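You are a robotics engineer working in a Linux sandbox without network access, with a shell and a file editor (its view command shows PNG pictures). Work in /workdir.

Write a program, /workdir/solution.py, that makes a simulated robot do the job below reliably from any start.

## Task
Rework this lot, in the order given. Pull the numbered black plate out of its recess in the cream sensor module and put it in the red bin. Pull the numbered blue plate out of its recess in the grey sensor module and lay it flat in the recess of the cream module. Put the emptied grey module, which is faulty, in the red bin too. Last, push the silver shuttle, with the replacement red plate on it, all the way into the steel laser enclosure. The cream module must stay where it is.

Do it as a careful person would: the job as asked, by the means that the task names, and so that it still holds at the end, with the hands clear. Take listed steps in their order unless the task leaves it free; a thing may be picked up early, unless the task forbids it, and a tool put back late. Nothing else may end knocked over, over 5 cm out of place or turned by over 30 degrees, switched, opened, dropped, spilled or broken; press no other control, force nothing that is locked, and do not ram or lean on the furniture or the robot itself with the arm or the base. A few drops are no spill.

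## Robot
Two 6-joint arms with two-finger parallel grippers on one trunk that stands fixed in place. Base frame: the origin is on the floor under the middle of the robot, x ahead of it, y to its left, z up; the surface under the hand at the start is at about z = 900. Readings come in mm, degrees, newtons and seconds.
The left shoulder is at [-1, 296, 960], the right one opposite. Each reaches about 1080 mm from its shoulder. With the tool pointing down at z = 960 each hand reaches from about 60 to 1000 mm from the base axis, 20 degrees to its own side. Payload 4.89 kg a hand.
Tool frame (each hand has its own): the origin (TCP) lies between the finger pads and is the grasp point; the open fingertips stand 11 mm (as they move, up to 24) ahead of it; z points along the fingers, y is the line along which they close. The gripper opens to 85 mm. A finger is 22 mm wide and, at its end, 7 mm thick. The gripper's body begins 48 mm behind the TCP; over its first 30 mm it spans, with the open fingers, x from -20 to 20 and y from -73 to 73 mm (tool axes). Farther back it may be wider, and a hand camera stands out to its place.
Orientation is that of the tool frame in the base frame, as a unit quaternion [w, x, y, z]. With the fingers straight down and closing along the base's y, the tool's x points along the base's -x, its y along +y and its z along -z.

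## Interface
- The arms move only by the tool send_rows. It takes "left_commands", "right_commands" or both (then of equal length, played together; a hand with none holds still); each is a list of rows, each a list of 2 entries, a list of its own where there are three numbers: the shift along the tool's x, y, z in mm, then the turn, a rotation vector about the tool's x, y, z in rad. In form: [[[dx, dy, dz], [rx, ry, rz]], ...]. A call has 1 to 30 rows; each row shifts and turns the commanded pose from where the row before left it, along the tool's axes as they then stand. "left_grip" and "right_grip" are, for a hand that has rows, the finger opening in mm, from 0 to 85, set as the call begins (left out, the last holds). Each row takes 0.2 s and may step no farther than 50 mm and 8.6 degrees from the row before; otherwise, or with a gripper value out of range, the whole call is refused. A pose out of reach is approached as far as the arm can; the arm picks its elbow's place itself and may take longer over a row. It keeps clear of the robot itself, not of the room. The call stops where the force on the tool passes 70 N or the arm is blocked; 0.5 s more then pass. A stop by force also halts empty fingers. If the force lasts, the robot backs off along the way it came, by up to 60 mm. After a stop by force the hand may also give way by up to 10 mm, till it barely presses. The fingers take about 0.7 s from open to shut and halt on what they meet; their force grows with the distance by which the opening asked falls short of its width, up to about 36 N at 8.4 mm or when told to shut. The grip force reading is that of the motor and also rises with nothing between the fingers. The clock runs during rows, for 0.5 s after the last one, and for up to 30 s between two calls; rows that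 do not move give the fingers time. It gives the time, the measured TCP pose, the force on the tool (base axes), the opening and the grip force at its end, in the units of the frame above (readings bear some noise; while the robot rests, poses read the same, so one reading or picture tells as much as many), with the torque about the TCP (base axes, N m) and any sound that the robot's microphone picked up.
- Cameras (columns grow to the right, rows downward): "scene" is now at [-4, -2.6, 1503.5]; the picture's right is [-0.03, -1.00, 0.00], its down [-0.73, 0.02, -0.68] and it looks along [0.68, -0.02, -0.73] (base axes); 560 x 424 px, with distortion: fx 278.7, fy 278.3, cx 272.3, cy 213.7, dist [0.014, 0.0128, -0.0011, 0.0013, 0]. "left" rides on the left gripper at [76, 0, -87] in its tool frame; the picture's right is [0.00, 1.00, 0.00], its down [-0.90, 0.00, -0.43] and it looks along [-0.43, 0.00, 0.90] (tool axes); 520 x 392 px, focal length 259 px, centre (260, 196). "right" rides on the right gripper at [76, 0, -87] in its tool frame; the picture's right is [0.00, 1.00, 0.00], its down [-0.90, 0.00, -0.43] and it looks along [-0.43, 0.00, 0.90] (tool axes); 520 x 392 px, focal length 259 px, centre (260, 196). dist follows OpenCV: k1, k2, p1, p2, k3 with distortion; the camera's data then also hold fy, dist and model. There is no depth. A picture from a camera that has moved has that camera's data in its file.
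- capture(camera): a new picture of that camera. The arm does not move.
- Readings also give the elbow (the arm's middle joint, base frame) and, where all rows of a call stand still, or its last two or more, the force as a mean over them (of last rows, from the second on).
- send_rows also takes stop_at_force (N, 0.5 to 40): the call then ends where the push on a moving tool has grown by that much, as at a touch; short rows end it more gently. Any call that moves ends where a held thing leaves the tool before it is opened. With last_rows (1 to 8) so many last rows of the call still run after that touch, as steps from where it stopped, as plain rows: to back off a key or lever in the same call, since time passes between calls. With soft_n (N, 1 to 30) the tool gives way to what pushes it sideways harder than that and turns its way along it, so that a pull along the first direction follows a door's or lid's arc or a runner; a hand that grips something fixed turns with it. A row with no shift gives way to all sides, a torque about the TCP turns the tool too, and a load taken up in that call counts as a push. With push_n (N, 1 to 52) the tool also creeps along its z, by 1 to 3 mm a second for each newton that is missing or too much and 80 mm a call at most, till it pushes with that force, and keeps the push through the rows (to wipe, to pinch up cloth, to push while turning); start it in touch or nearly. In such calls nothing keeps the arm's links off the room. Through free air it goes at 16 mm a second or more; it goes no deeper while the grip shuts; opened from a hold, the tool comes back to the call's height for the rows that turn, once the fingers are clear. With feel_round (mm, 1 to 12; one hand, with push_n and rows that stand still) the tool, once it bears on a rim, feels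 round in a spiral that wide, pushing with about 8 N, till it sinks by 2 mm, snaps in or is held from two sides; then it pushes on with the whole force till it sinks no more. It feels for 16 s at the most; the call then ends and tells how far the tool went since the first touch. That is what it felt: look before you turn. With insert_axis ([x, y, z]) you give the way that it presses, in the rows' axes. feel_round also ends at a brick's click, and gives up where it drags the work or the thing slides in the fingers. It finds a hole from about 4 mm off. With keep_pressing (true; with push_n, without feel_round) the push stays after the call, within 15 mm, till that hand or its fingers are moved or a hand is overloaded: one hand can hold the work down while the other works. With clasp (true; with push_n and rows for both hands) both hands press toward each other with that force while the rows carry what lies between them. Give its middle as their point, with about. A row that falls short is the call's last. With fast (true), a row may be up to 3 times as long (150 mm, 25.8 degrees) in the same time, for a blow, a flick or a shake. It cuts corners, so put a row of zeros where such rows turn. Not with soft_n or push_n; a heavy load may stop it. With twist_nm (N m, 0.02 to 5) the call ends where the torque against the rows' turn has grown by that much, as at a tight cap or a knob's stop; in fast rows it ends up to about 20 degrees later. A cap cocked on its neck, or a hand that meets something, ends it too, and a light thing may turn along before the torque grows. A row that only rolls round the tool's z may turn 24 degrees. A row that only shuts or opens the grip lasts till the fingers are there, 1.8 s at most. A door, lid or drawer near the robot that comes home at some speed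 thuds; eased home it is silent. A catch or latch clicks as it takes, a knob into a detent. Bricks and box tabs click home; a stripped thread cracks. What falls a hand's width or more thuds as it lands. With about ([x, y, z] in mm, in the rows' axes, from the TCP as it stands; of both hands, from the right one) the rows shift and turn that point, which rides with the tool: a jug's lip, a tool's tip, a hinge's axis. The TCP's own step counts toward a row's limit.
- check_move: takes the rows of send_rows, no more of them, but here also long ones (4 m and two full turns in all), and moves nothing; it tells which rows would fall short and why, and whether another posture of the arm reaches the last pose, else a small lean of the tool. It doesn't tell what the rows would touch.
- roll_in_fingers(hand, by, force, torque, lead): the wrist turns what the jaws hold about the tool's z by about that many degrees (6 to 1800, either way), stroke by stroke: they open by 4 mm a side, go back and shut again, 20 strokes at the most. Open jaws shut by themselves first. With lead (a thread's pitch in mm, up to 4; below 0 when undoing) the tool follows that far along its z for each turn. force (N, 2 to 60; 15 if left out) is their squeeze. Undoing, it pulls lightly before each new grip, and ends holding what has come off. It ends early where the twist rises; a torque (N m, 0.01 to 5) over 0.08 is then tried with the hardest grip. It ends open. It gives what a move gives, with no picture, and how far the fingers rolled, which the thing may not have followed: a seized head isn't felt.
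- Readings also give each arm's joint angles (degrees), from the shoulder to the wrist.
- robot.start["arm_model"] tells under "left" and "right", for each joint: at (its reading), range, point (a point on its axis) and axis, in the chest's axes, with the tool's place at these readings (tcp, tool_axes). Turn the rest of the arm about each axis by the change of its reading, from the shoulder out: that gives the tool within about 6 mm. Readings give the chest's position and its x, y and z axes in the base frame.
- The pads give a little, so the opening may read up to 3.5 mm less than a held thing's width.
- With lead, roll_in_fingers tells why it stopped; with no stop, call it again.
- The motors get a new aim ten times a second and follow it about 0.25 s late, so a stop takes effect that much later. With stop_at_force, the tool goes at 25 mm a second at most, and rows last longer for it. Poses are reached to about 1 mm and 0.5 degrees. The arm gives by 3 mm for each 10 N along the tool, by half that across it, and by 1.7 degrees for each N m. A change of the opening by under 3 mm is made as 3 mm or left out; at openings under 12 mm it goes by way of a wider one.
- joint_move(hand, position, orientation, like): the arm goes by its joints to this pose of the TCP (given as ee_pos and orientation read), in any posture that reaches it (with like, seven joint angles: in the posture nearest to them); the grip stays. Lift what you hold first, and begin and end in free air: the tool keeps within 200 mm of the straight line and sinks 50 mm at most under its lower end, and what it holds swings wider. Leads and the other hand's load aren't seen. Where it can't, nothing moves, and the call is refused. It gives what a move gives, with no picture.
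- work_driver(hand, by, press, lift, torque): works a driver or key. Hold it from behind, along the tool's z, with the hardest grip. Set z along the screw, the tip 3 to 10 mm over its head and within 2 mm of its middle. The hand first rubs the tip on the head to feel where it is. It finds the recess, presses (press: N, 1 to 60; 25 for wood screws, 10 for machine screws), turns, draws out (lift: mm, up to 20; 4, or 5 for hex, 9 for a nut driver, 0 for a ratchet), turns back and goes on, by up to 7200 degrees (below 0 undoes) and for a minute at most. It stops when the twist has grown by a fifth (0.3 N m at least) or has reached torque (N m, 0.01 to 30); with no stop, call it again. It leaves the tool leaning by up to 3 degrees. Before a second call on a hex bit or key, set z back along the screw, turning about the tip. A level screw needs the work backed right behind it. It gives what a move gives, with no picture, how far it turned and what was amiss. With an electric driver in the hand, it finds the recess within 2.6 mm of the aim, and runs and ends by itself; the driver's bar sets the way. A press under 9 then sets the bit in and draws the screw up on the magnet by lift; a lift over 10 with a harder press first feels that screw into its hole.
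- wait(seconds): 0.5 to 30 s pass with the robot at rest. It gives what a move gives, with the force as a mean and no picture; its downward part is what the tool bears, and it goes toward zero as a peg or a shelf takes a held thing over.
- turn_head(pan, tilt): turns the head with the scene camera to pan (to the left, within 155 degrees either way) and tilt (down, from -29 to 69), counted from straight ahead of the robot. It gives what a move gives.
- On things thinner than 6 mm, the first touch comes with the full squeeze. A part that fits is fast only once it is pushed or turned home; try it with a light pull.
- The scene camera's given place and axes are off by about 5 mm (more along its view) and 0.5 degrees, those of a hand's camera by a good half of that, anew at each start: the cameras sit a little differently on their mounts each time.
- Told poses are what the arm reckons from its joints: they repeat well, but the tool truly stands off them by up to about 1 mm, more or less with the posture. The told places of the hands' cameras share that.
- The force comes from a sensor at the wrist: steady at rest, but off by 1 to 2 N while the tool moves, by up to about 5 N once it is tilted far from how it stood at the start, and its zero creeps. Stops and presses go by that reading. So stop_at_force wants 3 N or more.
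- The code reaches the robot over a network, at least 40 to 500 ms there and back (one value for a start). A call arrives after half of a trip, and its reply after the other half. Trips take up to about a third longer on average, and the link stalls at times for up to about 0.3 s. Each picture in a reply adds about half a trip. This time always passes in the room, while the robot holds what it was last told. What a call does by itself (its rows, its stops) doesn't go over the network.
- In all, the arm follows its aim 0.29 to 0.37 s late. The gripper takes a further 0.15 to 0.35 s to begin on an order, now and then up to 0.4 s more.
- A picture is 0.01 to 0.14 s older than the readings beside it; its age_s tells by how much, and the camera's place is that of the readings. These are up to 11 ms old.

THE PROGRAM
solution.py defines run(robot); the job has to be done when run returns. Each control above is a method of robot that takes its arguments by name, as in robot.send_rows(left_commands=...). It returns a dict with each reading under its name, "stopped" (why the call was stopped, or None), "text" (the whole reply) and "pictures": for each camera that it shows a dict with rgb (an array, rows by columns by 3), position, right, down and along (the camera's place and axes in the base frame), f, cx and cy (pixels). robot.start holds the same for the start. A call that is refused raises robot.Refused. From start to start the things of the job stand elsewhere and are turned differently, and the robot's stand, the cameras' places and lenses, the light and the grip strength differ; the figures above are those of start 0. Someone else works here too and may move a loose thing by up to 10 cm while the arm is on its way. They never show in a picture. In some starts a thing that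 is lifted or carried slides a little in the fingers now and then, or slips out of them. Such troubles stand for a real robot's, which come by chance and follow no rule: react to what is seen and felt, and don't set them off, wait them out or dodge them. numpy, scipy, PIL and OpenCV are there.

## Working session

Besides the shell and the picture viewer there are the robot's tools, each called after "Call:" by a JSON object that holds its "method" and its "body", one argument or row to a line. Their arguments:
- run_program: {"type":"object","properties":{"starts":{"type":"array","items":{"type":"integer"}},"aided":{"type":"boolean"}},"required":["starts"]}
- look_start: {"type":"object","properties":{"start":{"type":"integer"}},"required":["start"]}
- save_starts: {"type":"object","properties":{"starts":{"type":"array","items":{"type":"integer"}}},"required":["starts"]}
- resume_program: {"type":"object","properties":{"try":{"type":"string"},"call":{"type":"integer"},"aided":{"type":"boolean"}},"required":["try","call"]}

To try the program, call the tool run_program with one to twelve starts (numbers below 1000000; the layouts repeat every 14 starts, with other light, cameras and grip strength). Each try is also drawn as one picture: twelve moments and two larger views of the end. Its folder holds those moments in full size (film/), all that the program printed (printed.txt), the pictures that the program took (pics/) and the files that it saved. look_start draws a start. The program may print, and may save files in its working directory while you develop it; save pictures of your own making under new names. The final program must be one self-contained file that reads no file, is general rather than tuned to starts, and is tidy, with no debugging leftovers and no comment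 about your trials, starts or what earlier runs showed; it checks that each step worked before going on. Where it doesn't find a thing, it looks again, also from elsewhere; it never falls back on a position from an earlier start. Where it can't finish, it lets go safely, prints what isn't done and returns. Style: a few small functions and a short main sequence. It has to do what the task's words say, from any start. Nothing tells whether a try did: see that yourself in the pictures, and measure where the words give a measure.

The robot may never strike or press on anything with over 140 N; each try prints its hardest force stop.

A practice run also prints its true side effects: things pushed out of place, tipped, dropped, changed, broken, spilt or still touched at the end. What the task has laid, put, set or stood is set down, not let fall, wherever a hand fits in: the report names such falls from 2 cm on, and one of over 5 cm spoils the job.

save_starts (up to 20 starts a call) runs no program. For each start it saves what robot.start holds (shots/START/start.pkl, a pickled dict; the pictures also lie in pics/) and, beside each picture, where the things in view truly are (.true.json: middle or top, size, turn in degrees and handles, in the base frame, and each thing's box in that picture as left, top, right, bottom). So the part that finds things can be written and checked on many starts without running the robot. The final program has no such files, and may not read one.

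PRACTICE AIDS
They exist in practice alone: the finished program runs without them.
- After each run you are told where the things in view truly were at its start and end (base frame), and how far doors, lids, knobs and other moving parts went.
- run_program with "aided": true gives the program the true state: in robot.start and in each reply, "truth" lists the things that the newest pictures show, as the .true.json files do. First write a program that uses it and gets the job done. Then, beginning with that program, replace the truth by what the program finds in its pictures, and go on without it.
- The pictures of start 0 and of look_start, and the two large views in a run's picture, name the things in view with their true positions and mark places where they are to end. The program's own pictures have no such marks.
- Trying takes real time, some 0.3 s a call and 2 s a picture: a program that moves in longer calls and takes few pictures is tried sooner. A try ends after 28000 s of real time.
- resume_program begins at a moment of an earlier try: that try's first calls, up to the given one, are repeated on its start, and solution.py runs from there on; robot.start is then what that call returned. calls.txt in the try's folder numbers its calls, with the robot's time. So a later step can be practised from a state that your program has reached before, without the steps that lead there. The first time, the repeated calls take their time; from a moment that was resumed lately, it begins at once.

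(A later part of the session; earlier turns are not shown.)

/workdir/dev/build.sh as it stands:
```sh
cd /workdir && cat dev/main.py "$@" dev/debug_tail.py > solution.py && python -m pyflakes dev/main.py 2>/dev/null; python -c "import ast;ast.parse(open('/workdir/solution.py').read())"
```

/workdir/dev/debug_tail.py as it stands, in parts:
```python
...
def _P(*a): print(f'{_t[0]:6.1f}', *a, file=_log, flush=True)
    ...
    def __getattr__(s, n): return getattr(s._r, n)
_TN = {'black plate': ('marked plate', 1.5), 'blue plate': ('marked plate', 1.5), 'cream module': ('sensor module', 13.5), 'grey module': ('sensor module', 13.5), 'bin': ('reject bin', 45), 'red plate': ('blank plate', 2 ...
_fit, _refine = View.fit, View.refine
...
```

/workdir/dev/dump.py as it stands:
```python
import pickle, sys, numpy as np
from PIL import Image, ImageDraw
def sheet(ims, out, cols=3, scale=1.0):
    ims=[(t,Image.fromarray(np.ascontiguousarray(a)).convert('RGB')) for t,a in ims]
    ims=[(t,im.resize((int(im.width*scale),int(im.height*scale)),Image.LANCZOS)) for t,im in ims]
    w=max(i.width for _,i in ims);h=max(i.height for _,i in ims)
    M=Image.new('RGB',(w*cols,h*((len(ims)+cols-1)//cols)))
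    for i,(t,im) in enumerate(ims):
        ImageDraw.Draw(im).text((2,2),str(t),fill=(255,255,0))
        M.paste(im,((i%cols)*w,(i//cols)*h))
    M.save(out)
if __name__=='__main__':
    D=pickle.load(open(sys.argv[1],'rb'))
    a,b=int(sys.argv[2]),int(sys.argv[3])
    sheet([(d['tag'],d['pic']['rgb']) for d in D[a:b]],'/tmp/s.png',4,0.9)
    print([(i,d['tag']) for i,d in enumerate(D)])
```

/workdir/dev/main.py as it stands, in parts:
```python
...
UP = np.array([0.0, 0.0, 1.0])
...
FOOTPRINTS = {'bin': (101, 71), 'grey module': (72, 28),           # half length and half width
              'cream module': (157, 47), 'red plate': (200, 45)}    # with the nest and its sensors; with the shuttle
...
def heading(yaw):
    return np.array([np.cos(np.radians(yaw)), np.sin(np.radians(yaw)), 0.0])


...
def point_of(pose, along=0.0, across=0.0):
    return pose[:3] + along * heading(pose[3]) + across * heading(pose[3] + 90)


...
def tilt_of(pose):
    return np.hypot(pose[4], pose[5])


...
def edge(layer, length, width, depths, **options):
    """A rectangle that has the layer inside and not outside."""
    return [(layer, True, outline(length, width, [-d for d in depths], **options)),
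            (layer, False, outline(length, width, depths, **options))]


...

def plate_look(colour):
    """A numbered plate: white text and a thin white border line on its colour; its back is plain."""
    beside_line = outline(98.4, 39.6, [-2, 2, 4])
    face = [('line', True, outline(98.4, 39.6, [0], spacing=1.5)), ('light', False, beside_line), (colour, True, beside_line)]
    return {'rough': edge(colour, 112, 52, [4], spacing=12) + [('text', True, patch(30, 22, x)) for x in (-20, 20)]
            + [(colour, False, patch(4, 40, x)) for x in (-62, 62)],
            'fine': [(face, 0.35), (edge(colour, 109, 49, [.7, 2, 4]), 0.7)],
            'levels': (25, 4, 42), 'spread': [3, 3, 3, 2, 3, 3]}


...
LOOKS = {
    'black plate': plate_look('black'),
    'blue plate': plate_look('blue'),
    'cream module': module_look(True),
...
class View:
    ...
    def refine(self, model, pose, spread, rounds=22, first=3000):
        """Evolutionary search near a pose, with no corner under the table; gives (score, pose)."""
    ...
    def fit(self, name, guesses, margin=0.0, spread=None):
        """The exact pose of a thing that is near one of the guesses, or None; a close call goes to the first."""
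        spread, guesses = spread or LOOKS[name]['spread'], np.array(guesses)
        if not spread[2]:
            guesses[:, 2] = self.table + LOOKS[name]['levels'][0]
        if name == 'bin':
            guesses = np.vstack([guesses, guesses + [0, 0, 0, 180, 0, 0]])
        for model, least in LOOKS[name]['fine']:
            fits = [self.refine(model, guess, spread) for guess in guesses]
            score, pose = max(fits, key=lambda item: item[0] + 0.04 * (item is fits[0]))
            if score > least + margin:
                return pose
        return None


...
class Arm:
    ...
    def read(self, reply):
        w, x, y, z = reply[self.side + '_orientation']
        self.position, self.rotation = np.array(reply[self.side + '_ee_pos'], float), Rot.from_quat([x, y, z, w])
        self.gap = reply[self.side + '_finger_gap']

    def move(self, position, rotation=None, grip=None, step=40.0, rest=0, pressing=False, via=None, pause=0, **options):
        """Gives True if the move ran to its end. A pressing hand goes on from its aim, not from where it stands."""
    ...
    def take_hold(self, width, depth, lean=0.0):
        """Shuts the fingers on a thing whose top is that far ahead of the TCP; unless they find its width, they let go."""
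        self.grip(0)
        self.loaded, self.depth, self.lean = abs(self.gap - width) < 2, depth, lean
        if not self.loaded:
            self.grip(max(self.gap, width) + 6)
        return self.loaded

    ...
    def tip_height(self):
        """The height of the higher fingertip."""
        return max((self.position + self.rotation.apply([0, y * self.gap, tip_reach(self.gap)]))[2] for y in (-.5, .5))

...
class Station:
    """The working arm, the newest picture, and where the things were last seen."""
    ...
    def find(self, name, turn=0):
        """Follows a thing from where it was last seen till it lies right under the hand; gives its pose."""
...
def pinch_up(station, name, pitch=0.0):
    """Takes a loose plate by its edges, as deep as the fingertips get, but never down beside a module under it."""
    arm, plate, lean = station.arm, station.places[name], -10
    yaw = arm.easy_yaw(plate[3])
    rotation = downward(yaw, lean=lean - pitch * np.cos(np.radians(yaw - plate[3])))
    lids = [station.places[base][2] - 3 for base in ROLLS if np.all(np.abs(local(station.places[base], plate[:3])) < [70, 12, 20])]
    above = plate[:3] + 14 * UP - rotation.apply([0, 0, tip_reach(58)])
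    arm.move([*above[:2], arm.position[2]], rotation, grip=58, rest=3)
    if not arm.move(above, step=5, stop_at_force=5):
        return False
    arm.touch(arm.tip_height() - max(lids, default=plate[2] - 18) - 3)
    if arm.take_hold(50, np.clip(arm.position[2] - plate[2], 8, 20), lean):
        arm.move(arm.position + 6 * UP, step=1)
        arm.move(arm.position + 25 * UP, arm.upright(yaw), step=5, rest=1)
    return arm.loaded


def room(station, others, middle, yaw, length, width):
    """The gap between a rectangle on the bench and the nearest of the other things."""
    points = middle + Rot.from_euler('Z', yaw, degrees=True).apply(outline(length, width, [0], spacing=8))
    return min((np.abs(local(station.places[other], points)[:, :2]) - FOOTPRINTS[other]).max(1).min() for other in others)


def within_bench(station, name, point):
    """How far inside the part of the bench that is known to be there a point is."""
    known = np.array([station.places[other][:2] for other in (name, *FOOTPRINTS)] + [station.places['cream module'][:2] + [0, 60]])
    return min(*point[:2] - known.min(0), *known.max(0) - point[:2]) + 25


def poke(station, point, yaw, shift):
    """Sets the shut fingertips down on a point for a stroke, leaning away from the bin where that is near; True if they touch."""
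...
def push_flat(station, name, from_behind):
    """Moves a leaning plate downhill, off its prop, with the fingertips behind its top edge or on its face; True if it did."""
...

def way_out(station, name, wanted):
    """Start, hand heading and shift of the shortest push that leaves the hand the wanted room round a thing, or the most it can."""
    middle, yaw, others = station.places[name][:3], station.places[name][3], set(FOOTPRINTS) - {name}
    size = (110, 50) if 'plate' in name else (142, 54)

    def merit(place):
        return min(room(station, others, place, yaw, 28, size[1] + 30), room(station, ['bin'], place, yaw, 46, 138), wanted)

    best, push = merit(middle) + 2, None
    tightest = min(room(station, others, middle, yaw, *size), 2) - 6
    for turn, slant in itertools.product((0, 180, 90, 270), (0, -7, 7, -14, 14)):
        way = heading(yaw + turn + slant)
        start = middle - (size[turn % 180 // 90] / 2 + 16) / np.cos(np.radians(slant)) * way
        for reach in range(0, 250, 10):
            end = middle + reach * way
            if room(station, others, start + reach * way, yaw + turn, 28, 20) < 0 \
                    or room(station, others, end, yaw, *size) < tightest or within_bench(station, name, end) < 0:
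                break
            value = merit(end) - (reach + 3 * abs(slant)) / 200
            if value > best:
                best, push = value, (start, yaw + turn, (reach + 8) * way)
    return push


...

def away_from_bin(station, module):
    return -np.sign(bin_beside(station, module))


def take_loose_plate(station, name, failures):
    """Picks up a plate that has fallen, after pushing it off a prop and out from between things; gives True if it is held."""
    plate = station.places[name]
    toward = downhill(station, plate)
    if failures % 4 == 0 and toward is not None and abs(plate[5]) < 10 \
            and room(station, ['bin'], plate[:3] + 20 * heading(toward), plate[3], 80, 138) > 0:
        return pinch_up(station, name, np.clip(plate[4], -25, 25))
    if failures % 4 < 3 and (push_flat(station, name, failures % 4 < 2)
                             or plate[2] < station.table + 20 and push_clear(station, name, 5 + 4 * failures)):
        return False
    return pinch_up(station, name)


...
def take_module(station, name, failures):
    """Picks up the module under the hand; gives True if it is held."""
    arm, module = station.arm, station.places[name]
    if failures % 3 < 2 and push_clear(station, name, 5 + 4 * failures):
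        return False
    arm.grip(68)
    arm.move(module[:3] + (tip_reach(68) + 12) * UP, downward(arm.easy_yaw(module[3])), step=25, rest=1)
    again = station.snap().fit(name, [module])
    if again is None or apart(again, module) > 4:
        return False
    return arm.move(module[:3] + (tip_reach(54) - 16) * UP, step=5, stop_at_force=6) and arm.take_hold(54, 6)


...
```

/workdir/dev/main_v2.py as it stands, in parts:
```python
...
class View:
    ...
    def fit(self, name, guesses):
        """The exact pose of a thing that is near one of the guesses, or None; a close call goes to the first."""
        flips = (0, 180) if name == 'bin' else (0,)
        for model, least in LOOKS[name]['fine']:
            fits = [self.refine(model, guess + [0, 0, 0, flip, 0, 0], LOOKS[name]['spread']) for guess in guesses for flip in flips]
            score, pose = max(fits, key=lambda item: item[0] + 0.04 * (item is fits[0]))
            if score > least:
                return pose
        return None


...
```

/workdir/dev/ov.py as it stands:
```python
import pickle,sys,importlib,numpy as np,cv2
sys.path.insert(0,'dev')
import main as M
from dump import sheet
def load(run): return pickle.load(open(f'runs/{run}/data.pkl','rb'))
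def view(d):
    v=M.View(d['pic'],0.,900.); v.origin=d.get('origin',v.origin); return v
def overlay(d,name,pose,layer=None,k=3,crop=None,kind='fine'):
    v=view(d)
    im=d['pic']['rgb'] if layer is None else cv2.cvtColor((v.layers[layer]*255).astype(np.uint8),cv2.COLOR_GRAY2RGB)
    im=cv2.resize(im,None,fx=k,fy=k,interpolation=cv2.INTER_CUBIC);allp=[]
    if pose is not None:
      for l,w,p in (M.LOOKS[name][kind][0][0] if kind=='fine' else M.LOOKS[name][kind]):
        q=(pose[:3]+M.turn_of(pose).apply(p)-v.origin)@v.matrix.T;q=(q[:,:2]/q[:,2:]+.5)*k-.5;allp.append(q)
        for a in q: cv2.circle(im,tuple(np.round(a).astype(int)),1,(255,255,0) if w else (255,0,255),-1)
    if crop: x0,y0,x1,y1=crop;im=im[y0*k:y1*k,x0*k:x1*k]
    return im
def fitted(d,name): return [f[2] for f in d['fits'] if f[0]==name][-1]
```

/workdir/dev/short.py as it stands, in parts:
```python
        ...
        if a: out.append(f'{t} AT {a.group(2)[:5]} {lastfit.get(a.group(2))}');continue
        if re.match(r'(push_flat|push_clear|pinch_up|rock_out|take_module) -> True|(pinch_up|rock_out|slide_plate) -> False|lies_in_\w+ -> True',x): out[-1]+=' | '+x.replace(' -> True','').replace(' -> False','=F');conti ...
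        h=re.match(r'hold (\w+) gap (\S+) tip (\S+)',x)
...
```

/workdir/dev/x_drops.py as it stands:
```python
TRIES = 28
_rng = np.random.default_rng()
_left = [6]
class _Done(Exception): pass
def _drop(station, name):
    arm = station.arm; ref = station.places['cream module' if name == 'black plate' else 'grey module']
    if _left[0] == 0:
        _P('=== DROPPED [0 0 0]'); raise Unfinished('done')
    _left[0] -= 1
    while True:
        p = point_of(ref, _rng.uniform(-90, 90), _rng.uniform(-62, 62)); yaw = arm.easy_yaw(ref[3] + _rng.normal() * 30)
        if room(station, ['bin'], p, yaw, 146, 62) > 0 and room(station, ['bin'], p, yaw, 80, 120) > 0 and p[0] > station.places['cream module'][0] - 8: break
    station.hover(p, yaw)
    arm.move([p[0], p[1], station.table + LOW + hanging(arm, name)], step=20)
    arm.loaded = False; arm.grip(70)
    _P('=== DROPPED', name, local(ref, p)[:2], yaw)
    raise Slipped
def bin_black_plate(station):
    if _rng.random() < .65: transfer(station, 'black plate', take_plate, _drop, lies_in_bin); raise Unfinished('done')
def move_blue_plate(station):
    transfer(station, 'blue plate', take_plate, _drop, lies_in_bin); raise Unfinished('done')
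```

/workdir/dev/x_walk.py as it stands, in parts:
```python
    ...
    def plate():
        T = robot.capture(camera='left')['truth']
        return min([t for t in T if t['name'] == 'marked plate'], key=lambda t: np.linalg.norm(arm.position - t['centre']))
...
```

```bash
cd /workdir && python dev/short.py 034_start14{0,1,2} | sed 's/ AT black//; s/ AT blue //' | cut -c1-170
```

```text
## 034_start140
39 BIN 746,214,274
48 #6 [424, 200, 924, 90] s0.46
73 #10 [417, 201, 924, -90] s0.47 | h50.0 | rock_out | DROP [25 53]
110 #13 [482, 180, 917, -73, 7, -19] s0.45 T18 | push_flat
144 #16 [499, 187, 902, -88] s0.40 | push_clear
174 #19 [508, 278, 902, -88, -1, 4] s0.39 | push_clear
207 #23 [509, 278, 901, 92] s0.41 | push_clear
226 #25 [509, 278, 901, 92] s0.39 | push_clear
245 #27 [509, 278, 902, 92] s0.38 | h50.0 | pinch_up | DROP [-48 29]
284 #30 [481, 252, 919, 124, -16, 5] s0.40 T17 | pitched | h0.0!923.5 | pinch_up=F
313 #33 [499, 251, 908, 125, -1, 13] s0.71 T12 | push_flat
348 #36 [506, 254, 901, 122] s0.38 | h0.0!908.6 | pinch_up=F
374 #38 [506, 254, 901, 122] s0.39 | h0.0!908.4 | pinch_up=F
399 #40 [505, 254, 902, 121] s0.38 | h0.0!908.0 | pinch_up=F
425 #42 [506, 254, 902, 122] s0.40 | SLIP [507 252 928] | h0.0!908.9 | pinch_up=F
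450 #44 [509, 257, 901, 121] s0.37 | push_clear
479 #47 [542, 183, 901, 121] s0.39 | h50.0 | pinch_up | DROP [-63 50]
514 #49 [478, 266, 922, 143, -20, 3] s0.49 T20 | pitched | h50.0 | pinch_up | DROP [30 47]
550 #51 [470, 174, 919, -21, 16, -5] s0.43 T16 | pitched | SLIP [479 170 941] | h0.0!923.8 | pinch_up=F
579 #54 [492, 219, 915, 165, -12, 2] s0.39 T13 | pitched | h50.0 | pinch_up | DROP [72 49]
619 #57 [476, 140, 914, -84, 0, -30] s0.86 T30 | push_flat
653 #60 [488, 142, 909, -95, 0, -17] s0.38 T17 | push_flat
686 #63 [492, 142, 906, 83, 0, 10] s0.42 T11 | push_flat
719 #66 [497, 141, 902, 84] s0.41 | push_clear
749 #68 [484, 9, 901, 84] s0.40 | h50.0 | pinch_up | DROP [-78 49]
797 #73 [485, 294, 912, 94, 2, 27] s0.74 T29 | push_flat
851 #82 [485, 294, 914, 94, 0, 28] s0.72 T29 | push_flat
906 #91 [485, 294, 913, 94, 1, 28] s0.76 T29 | push_flat
939 #94 [494, 293, 908, 92, -1, 12] s0.37 T11 | push_flat
972 #97 [495, 292, 902, 94] s0.37
972 withdraw
## 034_start141
35 BIN 755,271,26
41 #6 [425, 251, 924, 90] s0.67
65 #10 [418, 251, 924, -90] s0.64 | h50.0 | rock_out | DROP [-12 24]
103 #14 [482, 254, 911, 90, 0, 21] s0.52 T21 | push_flat
136 #17 [497, 253, 901, 91] s0.59 | push_clear
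167 #19 [499, 71, 900, 91] s0.57 | h0.0!905.8 | pinch_up=F
198 #22 [525, 140, 901, 88] s0.58 | h50.0 | pinch_up | DROP [-70 20]
235 #25 [473, 309, 921, 21, 18, 6] s0.55 T18 | pitched | h50.0 | pinch_up | DROP [17 32]
270 #27 [462, 239, 920, -62, 11, -20] s0.56 T23 | push_flat
296 #30 [485, 255, 911, 93, -2, 20] s0.52 T18 | push_flat
328 #33 [497, 254, 901, 90] s0.57 | push_clear
360 #35 [498, 72, 901, 91] s0.55 | h50.0 | pinch_up | DROP [47 10]
399 #38 [477, 211, 916, 105, -6, 21] s0.53 T21 | push_flat
430 #41 [500, 218, 901, 88] s0.54 | push_clear
459 #43 [511, 331, 901, 88] s0.57 | push_clear
487 #46 [511, 331, 901, 88] s0.58 | push_clear
515 #49 [511, 331, 901, 88] s0.59 | push_clear
548 #53 [511, 331, 901, 88] s0.60 | h50.0 | pinch_up | DROP [-42 60]
582 #55 [485, 289, 913, 44, 8, 7] s0.55 T14 | pitched | h50.0 | pinch_up | DROP [1 40]
618 #57 [470, 258, 920, -62, 12, -17] s0.57 T19 | push_flat
650 #60 [497, 274, 901, 90] s0.53 | push_clear
684 #63 [506, 103, 902, 89] s0.56 | push_clear
710 #65 [506, 70, 901, 90] s0.56 | h50.0 | pinch_up | DROP [0 0 0]
728 withdraw
## 034_start142
40 BIN 726,150,266
44 #5 [424, 252, 924, 90] s0.70
67 #9 [416, 252, 924, -90] s0.69 | h50.0 | rock_out | DROP [0 39]
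103 #12 [472, 257, 918, -61, 10, -17] s0.59 T18 | push_flat
128 #15 [475, 259, 917, 115, -9, 17] s0.55 T18 | push_flat
161 #18 [501, 263, 906, 99, -1, 9] s0.57 T8 | push_clear
188 #20 [518, 153, 901, 99] s0.56 | h50.0 | SLIP [518 150 951]
215 #22 [519, 146, 901, -81] s0.55 | h50.0 | pinch_up | SLIP [519 143 1004]
243 #24 [518, 146, 900, -82] s0.56 | push_clear
266 #26 [522, 123, 901, -82] s0.60 | h50.0 | pinch_up | DROP [61 55]
301 #28 [482, 190, 916, -29, 14, -9] s0.59 T16 | pitched | h49.6 | pinch_up | DROP [3 60]
340 #31 [495, 260, 909, -99, -4, -8] s0.57 T7 | pitched | h0.0!909.2 | pinch_up=F
366 #34 [507, 258, 901, -97] s0.61 | push_clear
390 #36 [516, 311, 901, -97] s0.57 | h50.0 | pinch_up | DROP [49 -0]
428 #39 [437, 211, 928, 146, 0, 9] s0.66 T10 | pitched | h0.0!930.0 | pinch_up=F
454 #42 [467, 249, 919, 143, -14, 10] s0.61 T17 | push_flat
485 #45 [489, 261, 914, 122, -8, 12] s0.53 T14 | push_flat
517 #48 [508, 264, 906, 109, -2, 7] s0.57 T7 | push_clear
541 #50 [518, 234, 901, 109] s0.60 | h50.0 | pinch_up | DROP [87 31]
577 #53 [469, 174, 920, -59, 12, -19] s0.57 T21 | push_flat
610 #56 [486, 191, 910, -81, 0, -21] s0.53 T20 | push_flat
643 #59 [486, 191, 910, 99, 0, 20] s0.54 T20 | push_flat
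676 #62 [492, 192, 909, 93, 0, 17] s0.54 T16 | push_flat
709 #65 [492, 192, 909, 93, -1, 18] s0.54 T16 | push_flat
741 #68 [497, 193, 902, 90] s0.55 | push_clear
769 #70 [495, 61, 901, 89] s0.60 | h50.0 | pinch_up | DROP [0 0 0]
787 withdraw
```

```bash
cd /workdir && python dev/short.py 034_start14{3,4,5} | sed 's/ AT black//; s/ AT blue //' | cut -c1-170
```

```text
## 034_start143
33 BIN 784,136,109
41 #5 [589, 30, 927, 90] s0.61
66 #10 [582, 30, 927, -90] s0.61 | h49.6 | rock_out | DROP [-67 1]
107 #15 [612, 129, 909, 163] s0.95 ERR[-2, 0, 6] | push_clear
130 #17 [651, 118, 909, 164, -3, -3] s0.95 ERR[-2, 0, 6] | h50.0 | pinch_up | DROP [-7 28]
168 #20 [642, 29, 907, 90] s0.95 | push_clear
200 #23 [644, 171, 908, 87] s0.95 | push_clear
222 #25 [643, 255, 908, 87] s0.95 | h50.0 | pinch_up | DROP [71 -3]
258 #28 [569, -64, 929, 101, -18, -13] s0.94 T20 ERR[-1, 2, 6] | push_flat
286 #31 [565, -70, 925, 104, -18, -4] s0.94 T18 | pitched | SLIP [565 -80 947] | h15.6!930.1 | pinch_up=F
335 withdraw
## 034_start144
38 BIN 736,283,10
45 #6 [590, 31, 931, 90] s0.97
64 BIN 716,299,10
68 BIN 695,294,10
71 BIN 686,292,190
76 #12 [584, 30, 927, -90] s0.59 | h50.0 | rock_out | DROP [-26 24]
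108 BIN 675,291,191
116 #16 [654, 58, 911, 87] s0.94 T180 ERR[0, 2, 9] | push_clear
138 BIN 654,287,371
145 #19 [658, 133, 909, 87] s0.96 T180 ERR[1, 2, 7] | h50.0 | pinch_up | DROP [39 -51]
180 #21 [538, -10, 912, -89, 5, -1] s0.94 T180 ERR[1, 2, 10] | push_clear
210 #23 [535, 134, 910, -89] s0.95 T180 ERR[0, 2, 7] | h50.0 | pinch_up | DROP [47 -51]
245 #25 [531, -18, 911, -77, 4, -1] s0.95 T180 ERR[1, 2, 8] | push_clear
263 #27 [530, -18, 911, -77] s0.95 T180 ERR[0, 2, 9] | push_clear
282 #29 [530, -18, 911, -77] s0.95 T180 ERR[0, 2, 8] | push_clear
300 #31 [530, -18, 911, -77, 4, -1] s0.96 T180 ERR[0, 2, 9] | pinch_up=F
318 #33 [531, -18, 911, -77] s0.96 T180 ERR[1, 2, 8] | push_clear
336 #35 [531, -18, 911, -77] s0.95 T180 ERR[1, 2, 9] | push_clear
355 #37 [531, -18, 911, -77] s0.97 T180 ERR[1, 2, 8] | push_clear
373 #39 [531, -18, 911, -77] s0.95 T180 ERR[1, 2, 8] | pinch_up=F
391 #41 [530, -18, 911, -77, 4, -1] s0.96 T180 ERR[0, 2, 8] | push_clear
409 #43 [530, -18, 911, -77, 4, -2] s0.95 T180 ERR[0, 2, 9] | push_clear
428 #45 [531, -18, 911, -77] s0.96 T180 ERR[1, 2, 8] | push_clear
446 #47 [530, -18, 911, -77, 4, -1] s0.96 T180 ERR[0, 2, 8] | h0.0!925.4 | pinch_up=F
470 #49 [530, -18, 911, -77] s0.96 | push_clear
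488 #51 [530, -18, 910, -77] s0.96 | push_clear
506 #53 [530, -18, 911, -77] s0.96 | push_clear
524 #55 [531, -18, 911, -77] s0.96 | h0.0!925.5 | pinch_up=F
548 #57 [531, -18, 911, -77] s0.96 | push_clear
567 #59 [530, -18, 910, -77] s0.95 | push_clear
585 #61 [531, -18, 911, -77, 4, -2] s0.95 | push_clear
604 #63 [531, -18, 911, -77, 4, -1] s0.95 | h0.0!925.5 | pinch_up=F
627 #65 [531, -18, 911, -77] s0.96 | push_clear
646 #67 [530, -18, 910, -77] s0.96 | push_clear
664 #69 [531, -18, 910, -77, 4, -2] s0.95
664 withdraw
## 034_start145
34 BIN 727,237,148
41 #6 [424, 201, 924, 90] s0.64 | slide_plate=F
83 #12 [418, 201, 924, -90] s0.65 | h50.0 | rock_out | DROP [58 -2]
125 #16 [424, 143, 936, -115, -13, 0] s0.67 T13 | pitched | h50.0 | pinch_up | DROP [83 57]
157 #18 [482, 116, 916, 148, -16, 2] s0.55 T17 | pitched | h0.0!924.4 | pinch_up=F
180 #20 [481, 116, 917, 148, -16, -2] s0.56 T17 | push_flat
203 #23 [483, 115, 916, 148, -17, 0] s0.53 T16 | push_flat
229 #25 [502, 103, 906, 150, -5, -2] s0.61 T5 | push_clear
253 #27 [511, 114, 906, 144, -5, -2] s0.56 T5 | h50.0 | pinch_up | DROP [87 -4]
287 #29 [421, 123, 939, 93, 15, 1] s0.70 T15 | pitched | h49.6 | pinch_up | DROP [-1 55]
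322 #32 [490, 211, 913, 105, -2, 24] s0.46 T23 | push_flat
352 #35 [502, 215, 901, 96] s0.55 | push_clear
378 #37 [514, 133, 901, 96] s0.55 | push_clear
401 #39 [517, 101, 901, 95] s0.57 | h50.0 | pinch_up | DROP [12 15]
433 #41 [450, 193, 926, 98, 1, 5] s0.64 | h50.0 | pinch_up | DROP [-41 19]
467 #43 [448, 240, 926, -117] s0.61 | SLIP [447 237 950] | h0.0!930.1 | pinch_up=F
493 #46 [480, 226, 917, 62, 7, 16] s0.59 T16 | push_flat
524 #49 [496, 214, 907, 80, 1, 11] s0.54 T9 | push_flat
555 #52 [502, 212, 901, 84] s0.57 | push_clear
581 #54 [515, 282, 901, 83] s0.55 | push_clear
604 #56 [519, 306, 902, 83] s0.56 | h50.0 | pinch_up | DROP [0 0 0]
622 withdraw
```

```bash
cd /workdir && show(){ awk -v a=$2 -v b=$3 '$1>=a && $1<=b' runs/034_start$1/log.txt | grep -v -e 'fit bin' -e 'lies_in' -e 'module None' | sed 's/  */ /g' | cut -c1-170; echo; }; show 140 174 246; show 140 348 372; show 140 797 906; show 144 245 264; show 142 610 676
```

```text
 174.7 #19 fit black plate None score 0.78 0.39 
 174.7 #19 fit black plate [508.5 277.8 902.3 -88.1 -0.8 3.5] score 0.39 0.39 0.34 0.25 err [-0.5 -0.2 -0.2] yaw -0.1 tilt 0
 174.7 push_flat black plate True
 174.7 push_flat -> False
 174.7 push_clear black plate 5
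 186.6 stop touch [497.1 347.5 933.0] gap 0.0 F [0.9, -0.4, 0.5]
 191.8 push_clear -> True
 199.8 #21 fit black plate None score 0.40 0.10 
 199.8 #21 fit black plate None score 0.62 0.53 0.39 0.36 
 207.5 #23 fit black plate None score 0.77 0.41 
 207.5 #23 fit black plate [508.7 277.8 901.3 91.9 0.6 -0.3] score 0.41 0.41 0.21 0.14 err [-0.3 -0.2 -1.2] yaw -0.1 tilt 0
 207.5 push_flat black plate True
 207.5 push_flat -> False
 207.5 push_clear black plate 9
 217.9 stop touch [489.5 347.9 942.0] gap 0.0 F [1.3, -0.2, 0.4]
 217.9 push_clear -> True
 226.3 #25 fit black plate None score 0.78 0.39 
 226.3 #25 fit black plate [508.9 277.8 901.0 91.9 -0.1 1.7] score 0.39 0.39 0.23 0.08 err [-0.1 -0.2 -1.5] yaw -0.1 tilt 0
 226.3 push_flat black plate False
 226.3 push_flat -> False
 226.3 push_clear black plate 13
 236.7 stop touch [490.1 347.5 941.6] gap 0.0 F [1.3, 0.1, 0.6]
 236.7 push_clear -> True
 245.2 #27 fit black plate None score 0.78 0.38 
 245.2 #27 fit black plate [508.7 277.9 901.6 91.8 0.2 0.7] score 0.38 0.38 0.33 0.06 err [-0.3 -0.1 -0.9] yaw -0.2 tilt 0
 245.2 pinch_up black plate

 348.0 #36 fit black plate None score 0.75 0.38 
 348.0 #36 fit black plate [505.9 254.0 901.2 121.7 -0.6 0.1] score 0.38 0.38 0.19 0.15 err [-0.1 -1.0 -1.3] yaw -0.3 tilt 0
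 348.0 push_flat black plate True
 348.0 push_flat -> False
 348.0 push_clear black plate 5
 348.0 push_clear -> False
 348.0 pinch_up black plate
 359.8 stop touch [507.4 251.4 926.5] gap 58.5 F [1.1, 0.3, 1.0]
 366.1 hold False gap 0.0 tip 908.6
 366.1 pinch_up -> False

 797.8 #73 fit black plate None score 0.74 0.32 
 797.8 #73 fit black plate [484.7 294.1 912.5 93.5 1.7 27.1] score 0.74 0.61 0.41 0.35 err [-0.3 1.1 -2.0] yaw -0.5 tilt 29
 797.8 push_flat black plate True
 813.0 stop touch [444.2 289.1 938.2] gap 0.0 F [0.4, 0.2, 0.5]
 814.6 stop touch [445.0 288.6 938.0] gap 0.0 F [0.1, -0.8, 0.7]
 814.6 push_flat -> True
 823.8 #75 fit black plate None score 0.40 0.05 
 823.8 #75 fit black plate None score 0.60 0.40 0.40 0.32 
 831.4 #77 fit black plate None score 0.37 0.11 
 831.4 #77 fit black plate None score 0.42 0.41 0.39 0.36 
 840.1 #79 fit black plate None score 0.32 0.07 
 840.1 #79 fit black plate None score 0.70 0.49 0.32 0.32 
 847.5 #81 fit black plate None score 0.41 0.07 
 847.5 #81 fit black plate [484.3 294.7 915.9 93.9 -0.1 29.1] score 0.70 0.46 0.41 0.40 err [-0.7 1.7 1.4] yaw -0.1 tilt 29
 851.9 #82 fit black plate None score 0.72 0.31 
 851.9 #82 fit black plate [484.7 294.4 914.4 93.7 0.3 27.9] score 0.72 0.40 0.33 0.32 err [-0.3 1.4 -0.1] yaw -0.3 tilt 29
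 851.9 push_flat black plate True
 865.9 stop touch [443.3 291.0 945.5] gap 0.0 F [-0.5, -1.3, 0.4]
 867.7 stop touch [445.0 289.8 945.2] gap 0.0 F [0.0, -1.2, 0.2]
 867.7 push_flat -> True
 876.7 #84 fit black plate None score 0.40 0.06 
 876.7 #84 fit black plate None score 0.45 0.41 0.35 0.33 
 884.6 #86 fit black plate None score 0.36 0.11 
 884.6 #86 fit black plate None score 0.39 0.36 0.35 0.30 
 894.4 #88 fit black plate None score 0.40 0.09 
 894.4 #88 fit black plate None score 0.40 0.38 0.34 0.31 
 901.9 #90 fit black plate None score 0.41 0.07 
 901.9 #90 fit black plate [483.3 296.0 919.1 94.5 -1.8 30.1] score 0.71 0.71 0.49 0.42 err [-1.7 3.0 4.6] yaw 0.5 tilt 29

 245.3 #25 fit blue plate [531.2 -18.3 911.0 -77.4 4.0 -1.3] score 0.95 0.04 err [1.2 1.7 8.5] yaw -0.4 tilt 180
 245.3 push_flat blue plate True
 245.3 push_flat -> False
 245.3 push_clear blue plate 5
 254.1 stop touch [546.2 -88.3 944.1] gap 0.0 F [-3.0, 0.2, 0.2]
 254.1 push_clear -> True
 263.9 #27 fit blue plate [530.5 -18.1 911.2 -77.1 4.3 0.3] score 0.95 0.05 err [0.5 1.9 8.7] yaw -0.1 tilt 180
 263.9 #27 fit grey module [591.2 29.9 926.7 90.1 0.0 0.0] score 0.56 0.27 err [ 1.2 -0.1 0.2] yaw 0.1 tilt 0
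 263.9 push_flat blue plate True
 263.9 push_flat -> False
 263.9 push_clear blue plate 9

 610.3 #56 fit black plate None score 0.83 0.53 
 610.3 #56 fit black plate [486.2 190.7 910.2 -80.8 0.2 -20.8] score 0.53 0.53 0.43 0.13 err [ 0.2 0.7 -1.3] yaw 0.2 tilt 20
 610.3 push_flat black plate True
 623.3 stop touch [444.8 184.3 948.8] gap 0.0 F [-0.4, -0.7, 1.1]
 631.6 push_flat -> True
 640.6 #58 fit black plate None score 0.41 0.20 
 640.6 #58 fit black plate [485.8 190.9 910.7 99.2 -1.0 21.6] score 0.56 0.55 0.16 0.07 err [-0.2 0.9 -0.8] yaw 0.2 tilt 20
 643.6 #59 fit black plate None score 0.83 0.54 
 643.6 #59 fit black plate [486.1 190.8 909.8 99.1 -0.1 20.3] score 0.54 0.54 0.42 0.28 err [ 0.1 0.8 -1.7] yaw 0.1 tilt 20
 643.6 push_flat black plate True
 656.2 stop touch [444.8 183.9 948.7] gap 0.0 F [-0.8, -0.1, 0.9]
 664.6 push_flat -> True
 673.6 #61 fit black plate None score 0.51 0.41 
 673.6 #61 fit black plate [492.0 192.4 908.8 93.1 -0.5 17.8] score 0.59 0.57 0.52 0.11 err [-0.0 0.4 -1.7] yaw 0.1 tilt 16
```

```bash
cd /workdir && cat > /tmp/v.py <<'E'
import sys; sys.path.insert(0,'dev')
from ov import *
ims=[]
for run,n,name in (('034_start140',23,'black plate'),('034_start140',38,'black plate'),('034_start140',73,'black plate'),('034_start144',27,'blue plate'),('034_start143',15,'blue plate'),('034_start143',33,'blue plate')):
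    d=load(run)[n]
    im=d['pic']['rgb'].copy(); cv2.putText(im,f'{run[-3:]} #{n}',(5,20),0,.7,(255,255,0),2); ims.append(im)
cv2.imwrite('pics/v.png',np.vstack([np.hstack(ims[:3]),np.hstack(ims[3:])])[:,:,::-1])
E
python /tmp/v.py
```

```text
(no output)
```

View /workdir/pics/v.png

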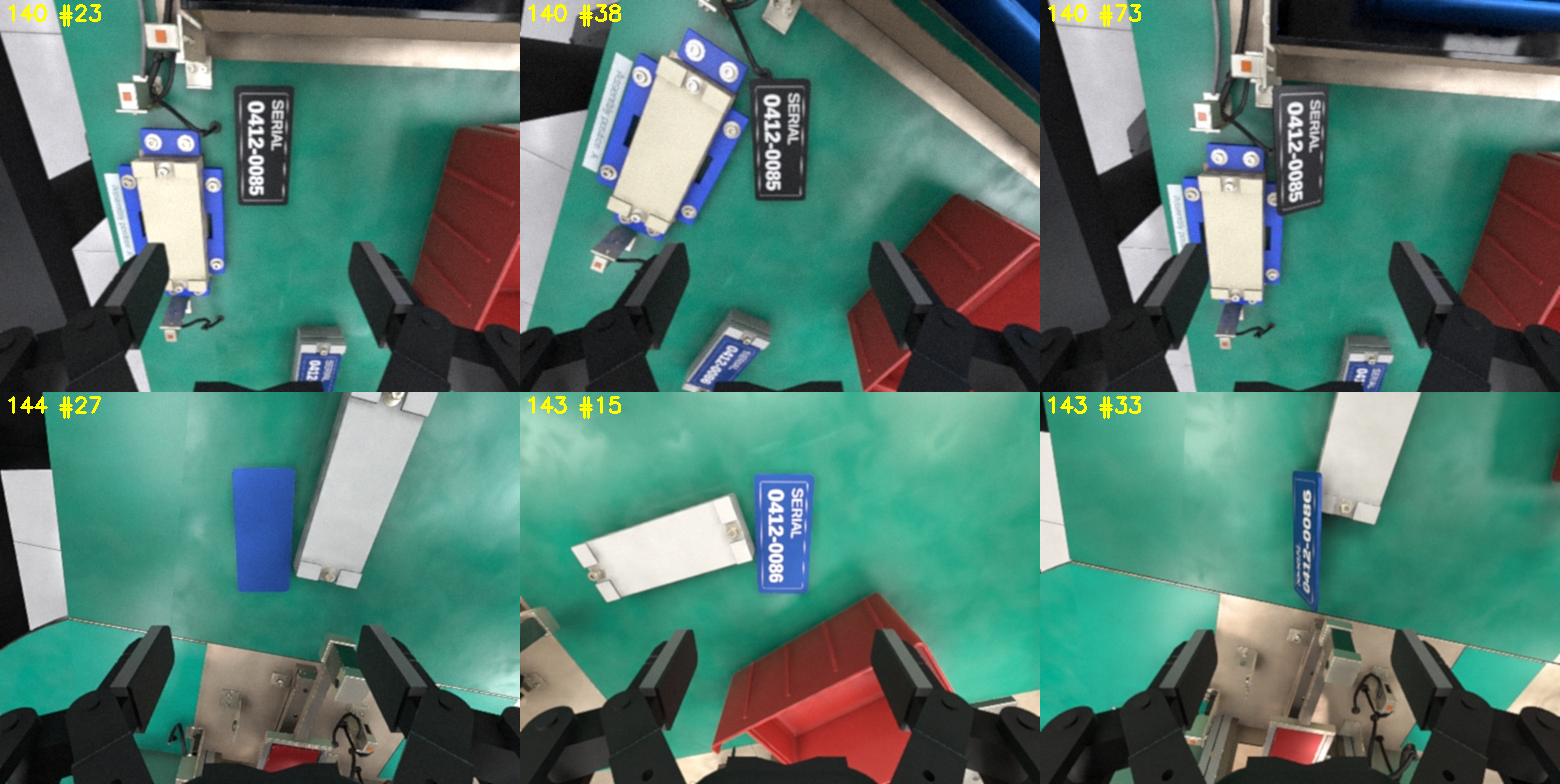

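```bash
cd /workdir && cat > /tmp/b.py <<'E'
import sys,glob; sys.path.insert(0,'dev')
from ov import *
res={}
for run in sorted(glob.glob('runs/034*')+glob.glob('runs/033_start13[49]')):
    D=load(run.split('/')[1]); k=0
    for d in D:
        for name,g,p in d['fits']:
            if 'plate' not in name or 'red' in name or p is None or d['pos'][2]<1030 or d['pos'][2]>1060 or d['gap']<80: continue
            ts=[t for t in (d['truth'] or []) if t['name']=='marked plate']
            if not ts: continue
            t=min(ts,key=lambda t:np.linalg.norm(p[:3]-t['centre']))
            if t['tilt'] not in (0,180): continue
            k+=1
            if k%3!=1: continue
            v=view(d); true=np.array([*(np.array(t['centre'])+[0,0,1.5]),t['yaw'],0,0])
            for L,W in ((109,49),(110,50),(111,51),(112,52)):
                s,q=v.refine(M.edge(name.split()[0],L,W,[.7,2,4]),true,[3,3,3,2,3,3],first=1000,rounds=15)
                res.setdefault((name,t['tilt'],true[2]>915,L),[]).append((q[2]-true[2],M.tilt_of(q),s))
            break
for k,v in sorted(res.items()): v=np.array(v); print(k,len(v),'dz',v[:,0].mean().round(1),v[:,0].std().round(1),'tilt',v[:,1].mean().round(1),'score',v[:,2].min().round(2),v[:,2].mean().round(2))
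E
python /tmp/b.py; grep -n "shift" runs/034_start140/log.txt | cut -c1-400; awk '$2>=346 && $2<=350' runs/034_start140/calls.txt | head; head -3 runs/034_start140/calls.txt
```

```text
('black plate', 0, np.False_, 109) 21 dz -1.9 0.8 tilt 0.7 score 0.73 0.82
('black plate', 0, np.False_, 110) 21 dz -2.4 0.1 tilt 0.1 score 0.65 0.75
('black plate', 0, np.False_, 111) 21 dz -2.4 0.1 tilt 0.1 score 0.56 0.66
('black plate', 0, np.False_, 112) 21 dz -1.2 3.7 tilt 1.3 score 0.4 0.56
('black plate', 0, np.True_, 109) 14 dz 1.8 2.0 tilt 2.9 score 0.79 0.86
('black plate', 0, np.True_, 110) 14 dz -1.2 1.7 tilt 5.1 score 0.79 0.85
('black plate', 0, np.True_, 111) 14 dz -4.0 1.4 tilt 7.1 score 0.79 0.85
('black plate', 0, np.True_, 112) 14 dz -7.1 1.3 tilt 8.4 score 0.79 0.84
('blue plate', 0, np.False_, 109) 3 dz 5.7 0.6 tilt 2.6 score 0.92 0.95
('blue plate', 0, np.False_, 110) 3 dz 1.5 0.8 tilt 1.9 score 0.92 0.94
('blue plate', 0, np.False_, 111) 3 dz -1.9 0.3 tilt 0.8 score 0.91 0.93
('blue plate', 0, np.False_, 112) 3 dz -2.5 0.0 tilt 0.0 score 0.84 0.88
('blue plate', 0, np.True_, 109) 4 dz 5.0 1.2 tilt 1.8 score 0.96 0.97
('blue plate', 0, np.True_, 110) 4 dz 1.1 1.3 tilt 1.7 score 0.96 0.97
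('blue plate', 0, np.True_, 111) 4 dz -2.4 1.3 tilt 2.6 score 0.95 0.96
('blue plate', 0, np.True_, 112) 4 dz -5.6 1.7 tilt 4.8 score 0.93 0.94
('blue plate', 180, np.False_, 109) 6 dz 7.9 1.0 tilt 3.6 score 0.95 0.96
('blue plate', 180, np.False_, 110) 6 dz 3.7 1.1 tilt 2.0 score 0.95 0.96
('blue plate', 180, np.False_, 111) 6 dz -0.2 0.8 tilt 1.0 score 0.95 0.96
('blue plate', 180, np.False_, 112) 6 dz -2.4 0.0 tilt 0.1 score 0.89 0.93
7:  33.2 shift [ 2.0  1.2 -0.2] table 900.0 {'nest': array([423.0, 199.6, 914.0,  90.5]), 'blue plate': array([603.2, -30.0, 904.0,  89.8]), 'bin': array([723.6, 187.0, 990.0,   2.8]), 'red plate': array([ 591.1, -325.1,  957.0,   91.0]), 'black plate': array([424.7, 200.5, 924.5,  90.2]), 'cream module': array([423.0, 199.6, 924.0,  90.5]), 'grey module': array([603.2, -30.0, 904.0,  89.8])}
145 348.0 s send_rows
146 348.4 s capture
1 2.1 s send_rows
2 4.2 s send_rows
3 4.5 s capture
```

```bash
cd /workdir && python - <<'E'
s=open('dev/main.py').read()
def rep(a,b):
    global s
    assert s.count(a)==1,(s.count(a),a)
    s=s.replace(a,b)
rep('''def plate_look(colour):
    """A numbered plate: white text and a thin white border line on its colour; its back is plain."""''','''def plate_look(colour, bleed):
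    """A numbered plate: white text and a thin white border line on a colour that bleeds at its edges; its back is plain."""''')
rep("edge(colour, 109, 49, [.7, 2, 4])","edge(colour, 110 + 2 * bleed, 50 + 2 * bleed, [.7, 2, 4])")
rep("plate_look('black')","plate_look('black', -0.6)")
rep("plate_look('blue')","plate_look('blue', 0.3)")
rep('''            if score > least + margin:
                return pose
''','''            if score > least:
                return pose if score > least + margin else None
''')
open('dev/main.py','w').write(s)
E
cat > dev/x_flatdrag.py <<'E'
def run(robot):
    st = Station(robot); arm = st.arm
    st.camera_shift = np.array([2.0, 1.2, -.2])
    A = lambda *a: np.array(a, float)
    st.places = {'nest': A(423,200,914,90,0,0), 'bin': A(746,214,990,274,0,0), 'red plate': A(610,-320,957,91,0,0), 'black plate': A(506,254,902,122,0,0), 'cream module': A(426,201,924.5,90,0,0), 'grey module': A(590,-20,926,90,0,0), 'blue plate': A(590,-20,926,90,0,0)}
    name = 'black plate'
    for toward, mode in ((0, 'p1'), (-90, 'p2'), (0, 'n4'), (90, 'n4'), (-90, 'p1s'), (90,'p2s')):
        p = st.find(name).copy(); way = heading(toward); shift = 30 * way
        ok = poke(st, p[:3], toward if 's' not in mode else toward + 90, shift)
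        z0 = arm.tip_height()
        if mode[0] == 'n': arm.move(arm.position + shift, step=3, stop_at_force=15, push_n=4)
        else:
            arm.move(arm.position - float(mode[1]) * UP, rest=1)
            _P('force', robot.last['left_ft_force'])
            arm.move(arm.aim[0] + shift, step=4, pressing=True, stop_at_force=15)
        F = robot.last['left_ft_force']
        arm.move(arm.position + 10 * UP)
        q = st.find(name)
        _P('RES', toward, mode, ok, round(z0, 1), F, (q - p)[:4])
E
sh dev/build.sh dev/x_flatdrag.py
```

```text
(no output)
```

Call:
{"method": "resume_program", "body": {
  "try": "034_start140",
  "call": 146,
  "aided": true
}}

```text
start 140: the program ran to its end; ended at 500 s after 64 calls; force stops 0; side effects: none; picture: runs/035_start140/film.png
truly, at the start (base frame, mm): marked plate middle [425.0, 201.0, 923.0], turned -90.0 degrees; reject bin middle [748.0, 214.0, 945.0], turned -176.0 degrees; marked plate middle [590.0, -20.0, 925.0], turned -90.0 degrees; recess of the cream module top [425.0, 201.0, 922.0], turned -90.0 degrees; sensor module middle [590.0, -20.0, 913.0], turned -90.0 degrees; marking shuttle middle [611.0, -284.0, 948.0], slid to 150.0 (shut 0.0, open 150.0); sensor module middle [425.0, 201.0, 911.0], turned -90.0 degrees; laser shutter middle [614.0, -381.0, 1098.0], slid to 99.2 (shut 0.0, open 100.0); right lid screw of the cream module middle [425.0, 137.0, 928.0], turned to 0.0 degrees (shut 0.0, open 1800.0); blank plate middle [610.0, -320.0, 955.0], turned -90.0 degrees
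truly, at the end (base frame, mm): marked plate middle [508.0, 255.0, 901.0], turned -58.0 degrees; reject bin middle [748.0, 214.0, 945.0], turned -176.0 degrees; marked plate middle [590.0, -20.0, 925.0], turned -90.0 degrees; recess of the cream module top [426.0, 201.0, 922.0], turned -90.0 degrees; sensor module middle [590.0, -20.0, 913.0], turned -90.0 degrees; marking shuttle middle [611.0, -284.0, 948.0], slid to 150.0 (shut 0.0, open 150.0); sensor module middle [426.0, 201.0, 911.0], turned -90.0 degrees; left lid screw of the cream module middle [426.0, 265.0, 928.0], turned to 0.0 degrees (shut 0.0, open 1800.0); right lid screw of the cream module middle [426.0, 137.0, 928.0], turned to 0.0 degrees (shut 0.0, open 1800.0); left lid screw of the grey module middle [590.0, 44.0, 930.0], turned to 0.0 degrees (shut 0.0, open 1800.0); blue slotted tray middle [597.0, 517.0, 930.0], turned -90.0 degrees; black feed box middle [679.0, 537.0, 935.0], turned -90.0 degrees; laser shutter middle [614.0, -381.0, 1098.0], slid to 99.2 (shut 0.0, open 100.0)
truly, parts that move: marking shuttle slides from 0 (shut) to 150 (open) mm: 150 at the start, 150 to 150 on the way, 150 at the end; laser shutter slides from 0 (shut) to 100 (open) mm: 99.2 at the start, 99.2 to 99.2 on the way, 99.2 at the end; right lid screw of the cream module turns from 0 (shut) to 1800 (open) degrees: 0 at the start, 0 to 0 on the way, 0 at the end; left lid screw of the cream module turns from 0 (shut) to 1800 (open) degrees: 0 at the start, 0 to 0 on the way, 0 at the end; left lid screw of the grey module turns from 0 (shut) to 1800 (open) degrees: 0 at the start, 0 to 0 on the way, 0 at the end
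```

```bash
cd /workdir && grep -E "RES|force" runs/035_start140/log.txt | cut -c1-160
```

```text
 364.4 force [0.4, 0.0, 2.3]
 373.3 RES 0 p1 True 902.4 [-1.7, -0.2, 2.9] [ 0.7  0.1  0.3 -0.0]
 389.7 force [-1.0, 0.4, 5.0]
 398.1 RES -90 p2 True 902.4 [0.2, 2.1, 5.1] [ 0.2 -0.7  0.8  0.0]
 423.4 RES 0 n4 True 902.2 [-2.3, -0.2, 5.5] [ 1.2  0.0 -0.2  0.2]
 446.9 RES 90 n4 True 902.5 [0.9, -2.8, 4.2] [ 0.0  0.6 -0.0 -0.0]
 464.2 force [0.2, -0.6, 3.4]
 473.2 RES -90 p1s True 902.7 [0.4, 1.7, 3.1] [-0.1 -0.4  0.3  0.1]
 490.4 force [-1.3, -0.4, 4.4]
 499.2 RES 90 p2s True 902.5 [-0.4, -2.9, 4.4] [ 0.1  0.2 -1.2 -0.0]
```

```bash
cd /workdir && python - <<'E'
s=open('dev/main.py').read()
def rep(a,b):
    global s
    assert s.count(a)==1,(s.count(a),a)
    s=s.replace(a,b)
a=s.index('def way_out'); b=s.index('def away_from_bin')
s=s[:a]+'''def ways_out(station, name, wanted):
    """Pushes (start, hand heading, shift) that get the hand more of the wanted room round a thing, the best first."""
    middle, yaw, others = station.places[name][:3], station.places[name][3], set(FOOTPRINTS) - {name}
    size = (110, 50) if 'plate' in name else (142, 54)

    def merit(place):
        return min(room(station, others, place, yaw, 28, size[1] + 30), room(station, ['bin'], place, yaw, 46, 138), wanted)

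    tightest, pushes = min(room(station, others, middle, yaw, *size), 2) - 6, []
    for turn, aside in [(0, 0), (180, 0), *itertools.product((90, 270), (0, -42, 42))]:
        best = merit(middle) + 2, None
        for slant in (0, -7, 7, -14, 14):
            way = heading(yaw + turn + slant)
            start = middle + aside * heading(yaw) - (size[turn % 180 // 90] / 2 + 16) / np.cos(np.radians(slant)) * way
            for reach in range(0, 30 if aside else 250, 10):
                end = middle + reach * way
                if room(station, others, start + reach * way, yaw + turn, 28, 20) < 0 \\
                        or room(station, others, end, yaw, *size) < tightest or within_bench(station, name, end) < 0:
                    break
                value = merit(end) - (reach + 3 * abs(slant) + 6 * abs(aside)) / 200
                if value > best[0]:
                    best = value, (start, yaw + turn, (reach + 8) * way)
        pushes.append(best)
    return [push for _, push in sorted(pushes, key=lambda item: -item[0]) if push]


def push_clear(station, name, retries):
    """Pushes a thing out from between others, farther and from another side at each retry; gives True if it did."""
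    arm, pushes = station.arm, ways_out(station, name, 5 + 8 * retries)
    if not pushes:
        return False
    start, toward, shift = pushes[retries % len(pushes)]
    if poke(station, np.array([*start[:2], station.table]), toward, shift):
        start = arm.position
        arm.move(arm.aim[0] + 0.7 * UP, pressing=True)
        arm.move(arm.aim[0] + shift, step=5, pressing=True, stop_at_force=12)
        station.places[name][:2] += (arm.position - start)[:2]
    return True


'''+s[b:]
rep('''    if failures % 4 < 3 and (push_flat(station, name, failures % 4 < 2)
                             or plate[2] < station.table + 20 and push_clear(station, name, 5 + 4 * failures)):
        return False
''','''    if failures % 4 < 3 and push_flat(station, name, failures % 2 == 0):
        return False
    if failures % 2 == 0 and plate[2] < station.table + 20 and push_clear(station, name, failures // 2):
        return False
''')
rep("if failures % 3 < 2 and push_clear(station, name, 5 + 4 * failures):","if failures % 2 == 0 and push_clear(station, name, failures // 2):")
rep("    if arm.take_hold(50, np.clip(","    if arm.tip_height() < plate[2] + 4 and arm.take_hold(50, np.clip(")
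open('dev/main.py','w').write(s)
t=open('dev/short.py').read()
t=t.replace("""h=re.match(r'push_flat \\w+ plate (\\S+)$',x)""","""h=re.match(r'push_flat \\w+ plate (True|False)$',x)""")
t=t.replace("r'(push_flat|push_clear|pinch_up|rock_out|take_module) -> True","r'(push_clear|take_module) -> True")
open('dev/short.py','w').write(t)
t=open('dev/x_drops.py').read()
t=t.replace("p = point_of(ref, _rng.uniform(-90, 90), _rng.uniform(-62, 62)); yaw","p = point_of(ref, _rng.uniform(-90, 90), _rng.uniform(-62, 62))\n        if name == 'blue plate': p = ref[:3] + _rng.uniform(0, 1) * (station.places['cream module'] - ref)[:3] + _rng.normal(size=3) * 12\n        yaw").replace("< .65","< .5").replace("_rng.normal() * 30","_rng.normal() * (30 if name == 'black plate' else 12)")
open('dev/x_drops.py','w').write(t)
E
sh dev/build.sh dev/x_drops.py; python dev/short.py 034_start142 | tail -5
```

```text
676 AT black #62 [492, 192, 909, 93, 0, 17] s0.54 T16 | edge
709 AT black #65 [492, 192, 909, 93, -1, 18] s0.54 T16 | edge
741 AT black #68 [497, 193, 902, 90] s0.55 | push_clear
769 AT black #70 [495, 61, 901, 89] s0.60 | h50.0 | DROP [0 0 0]
787 withdraw
```

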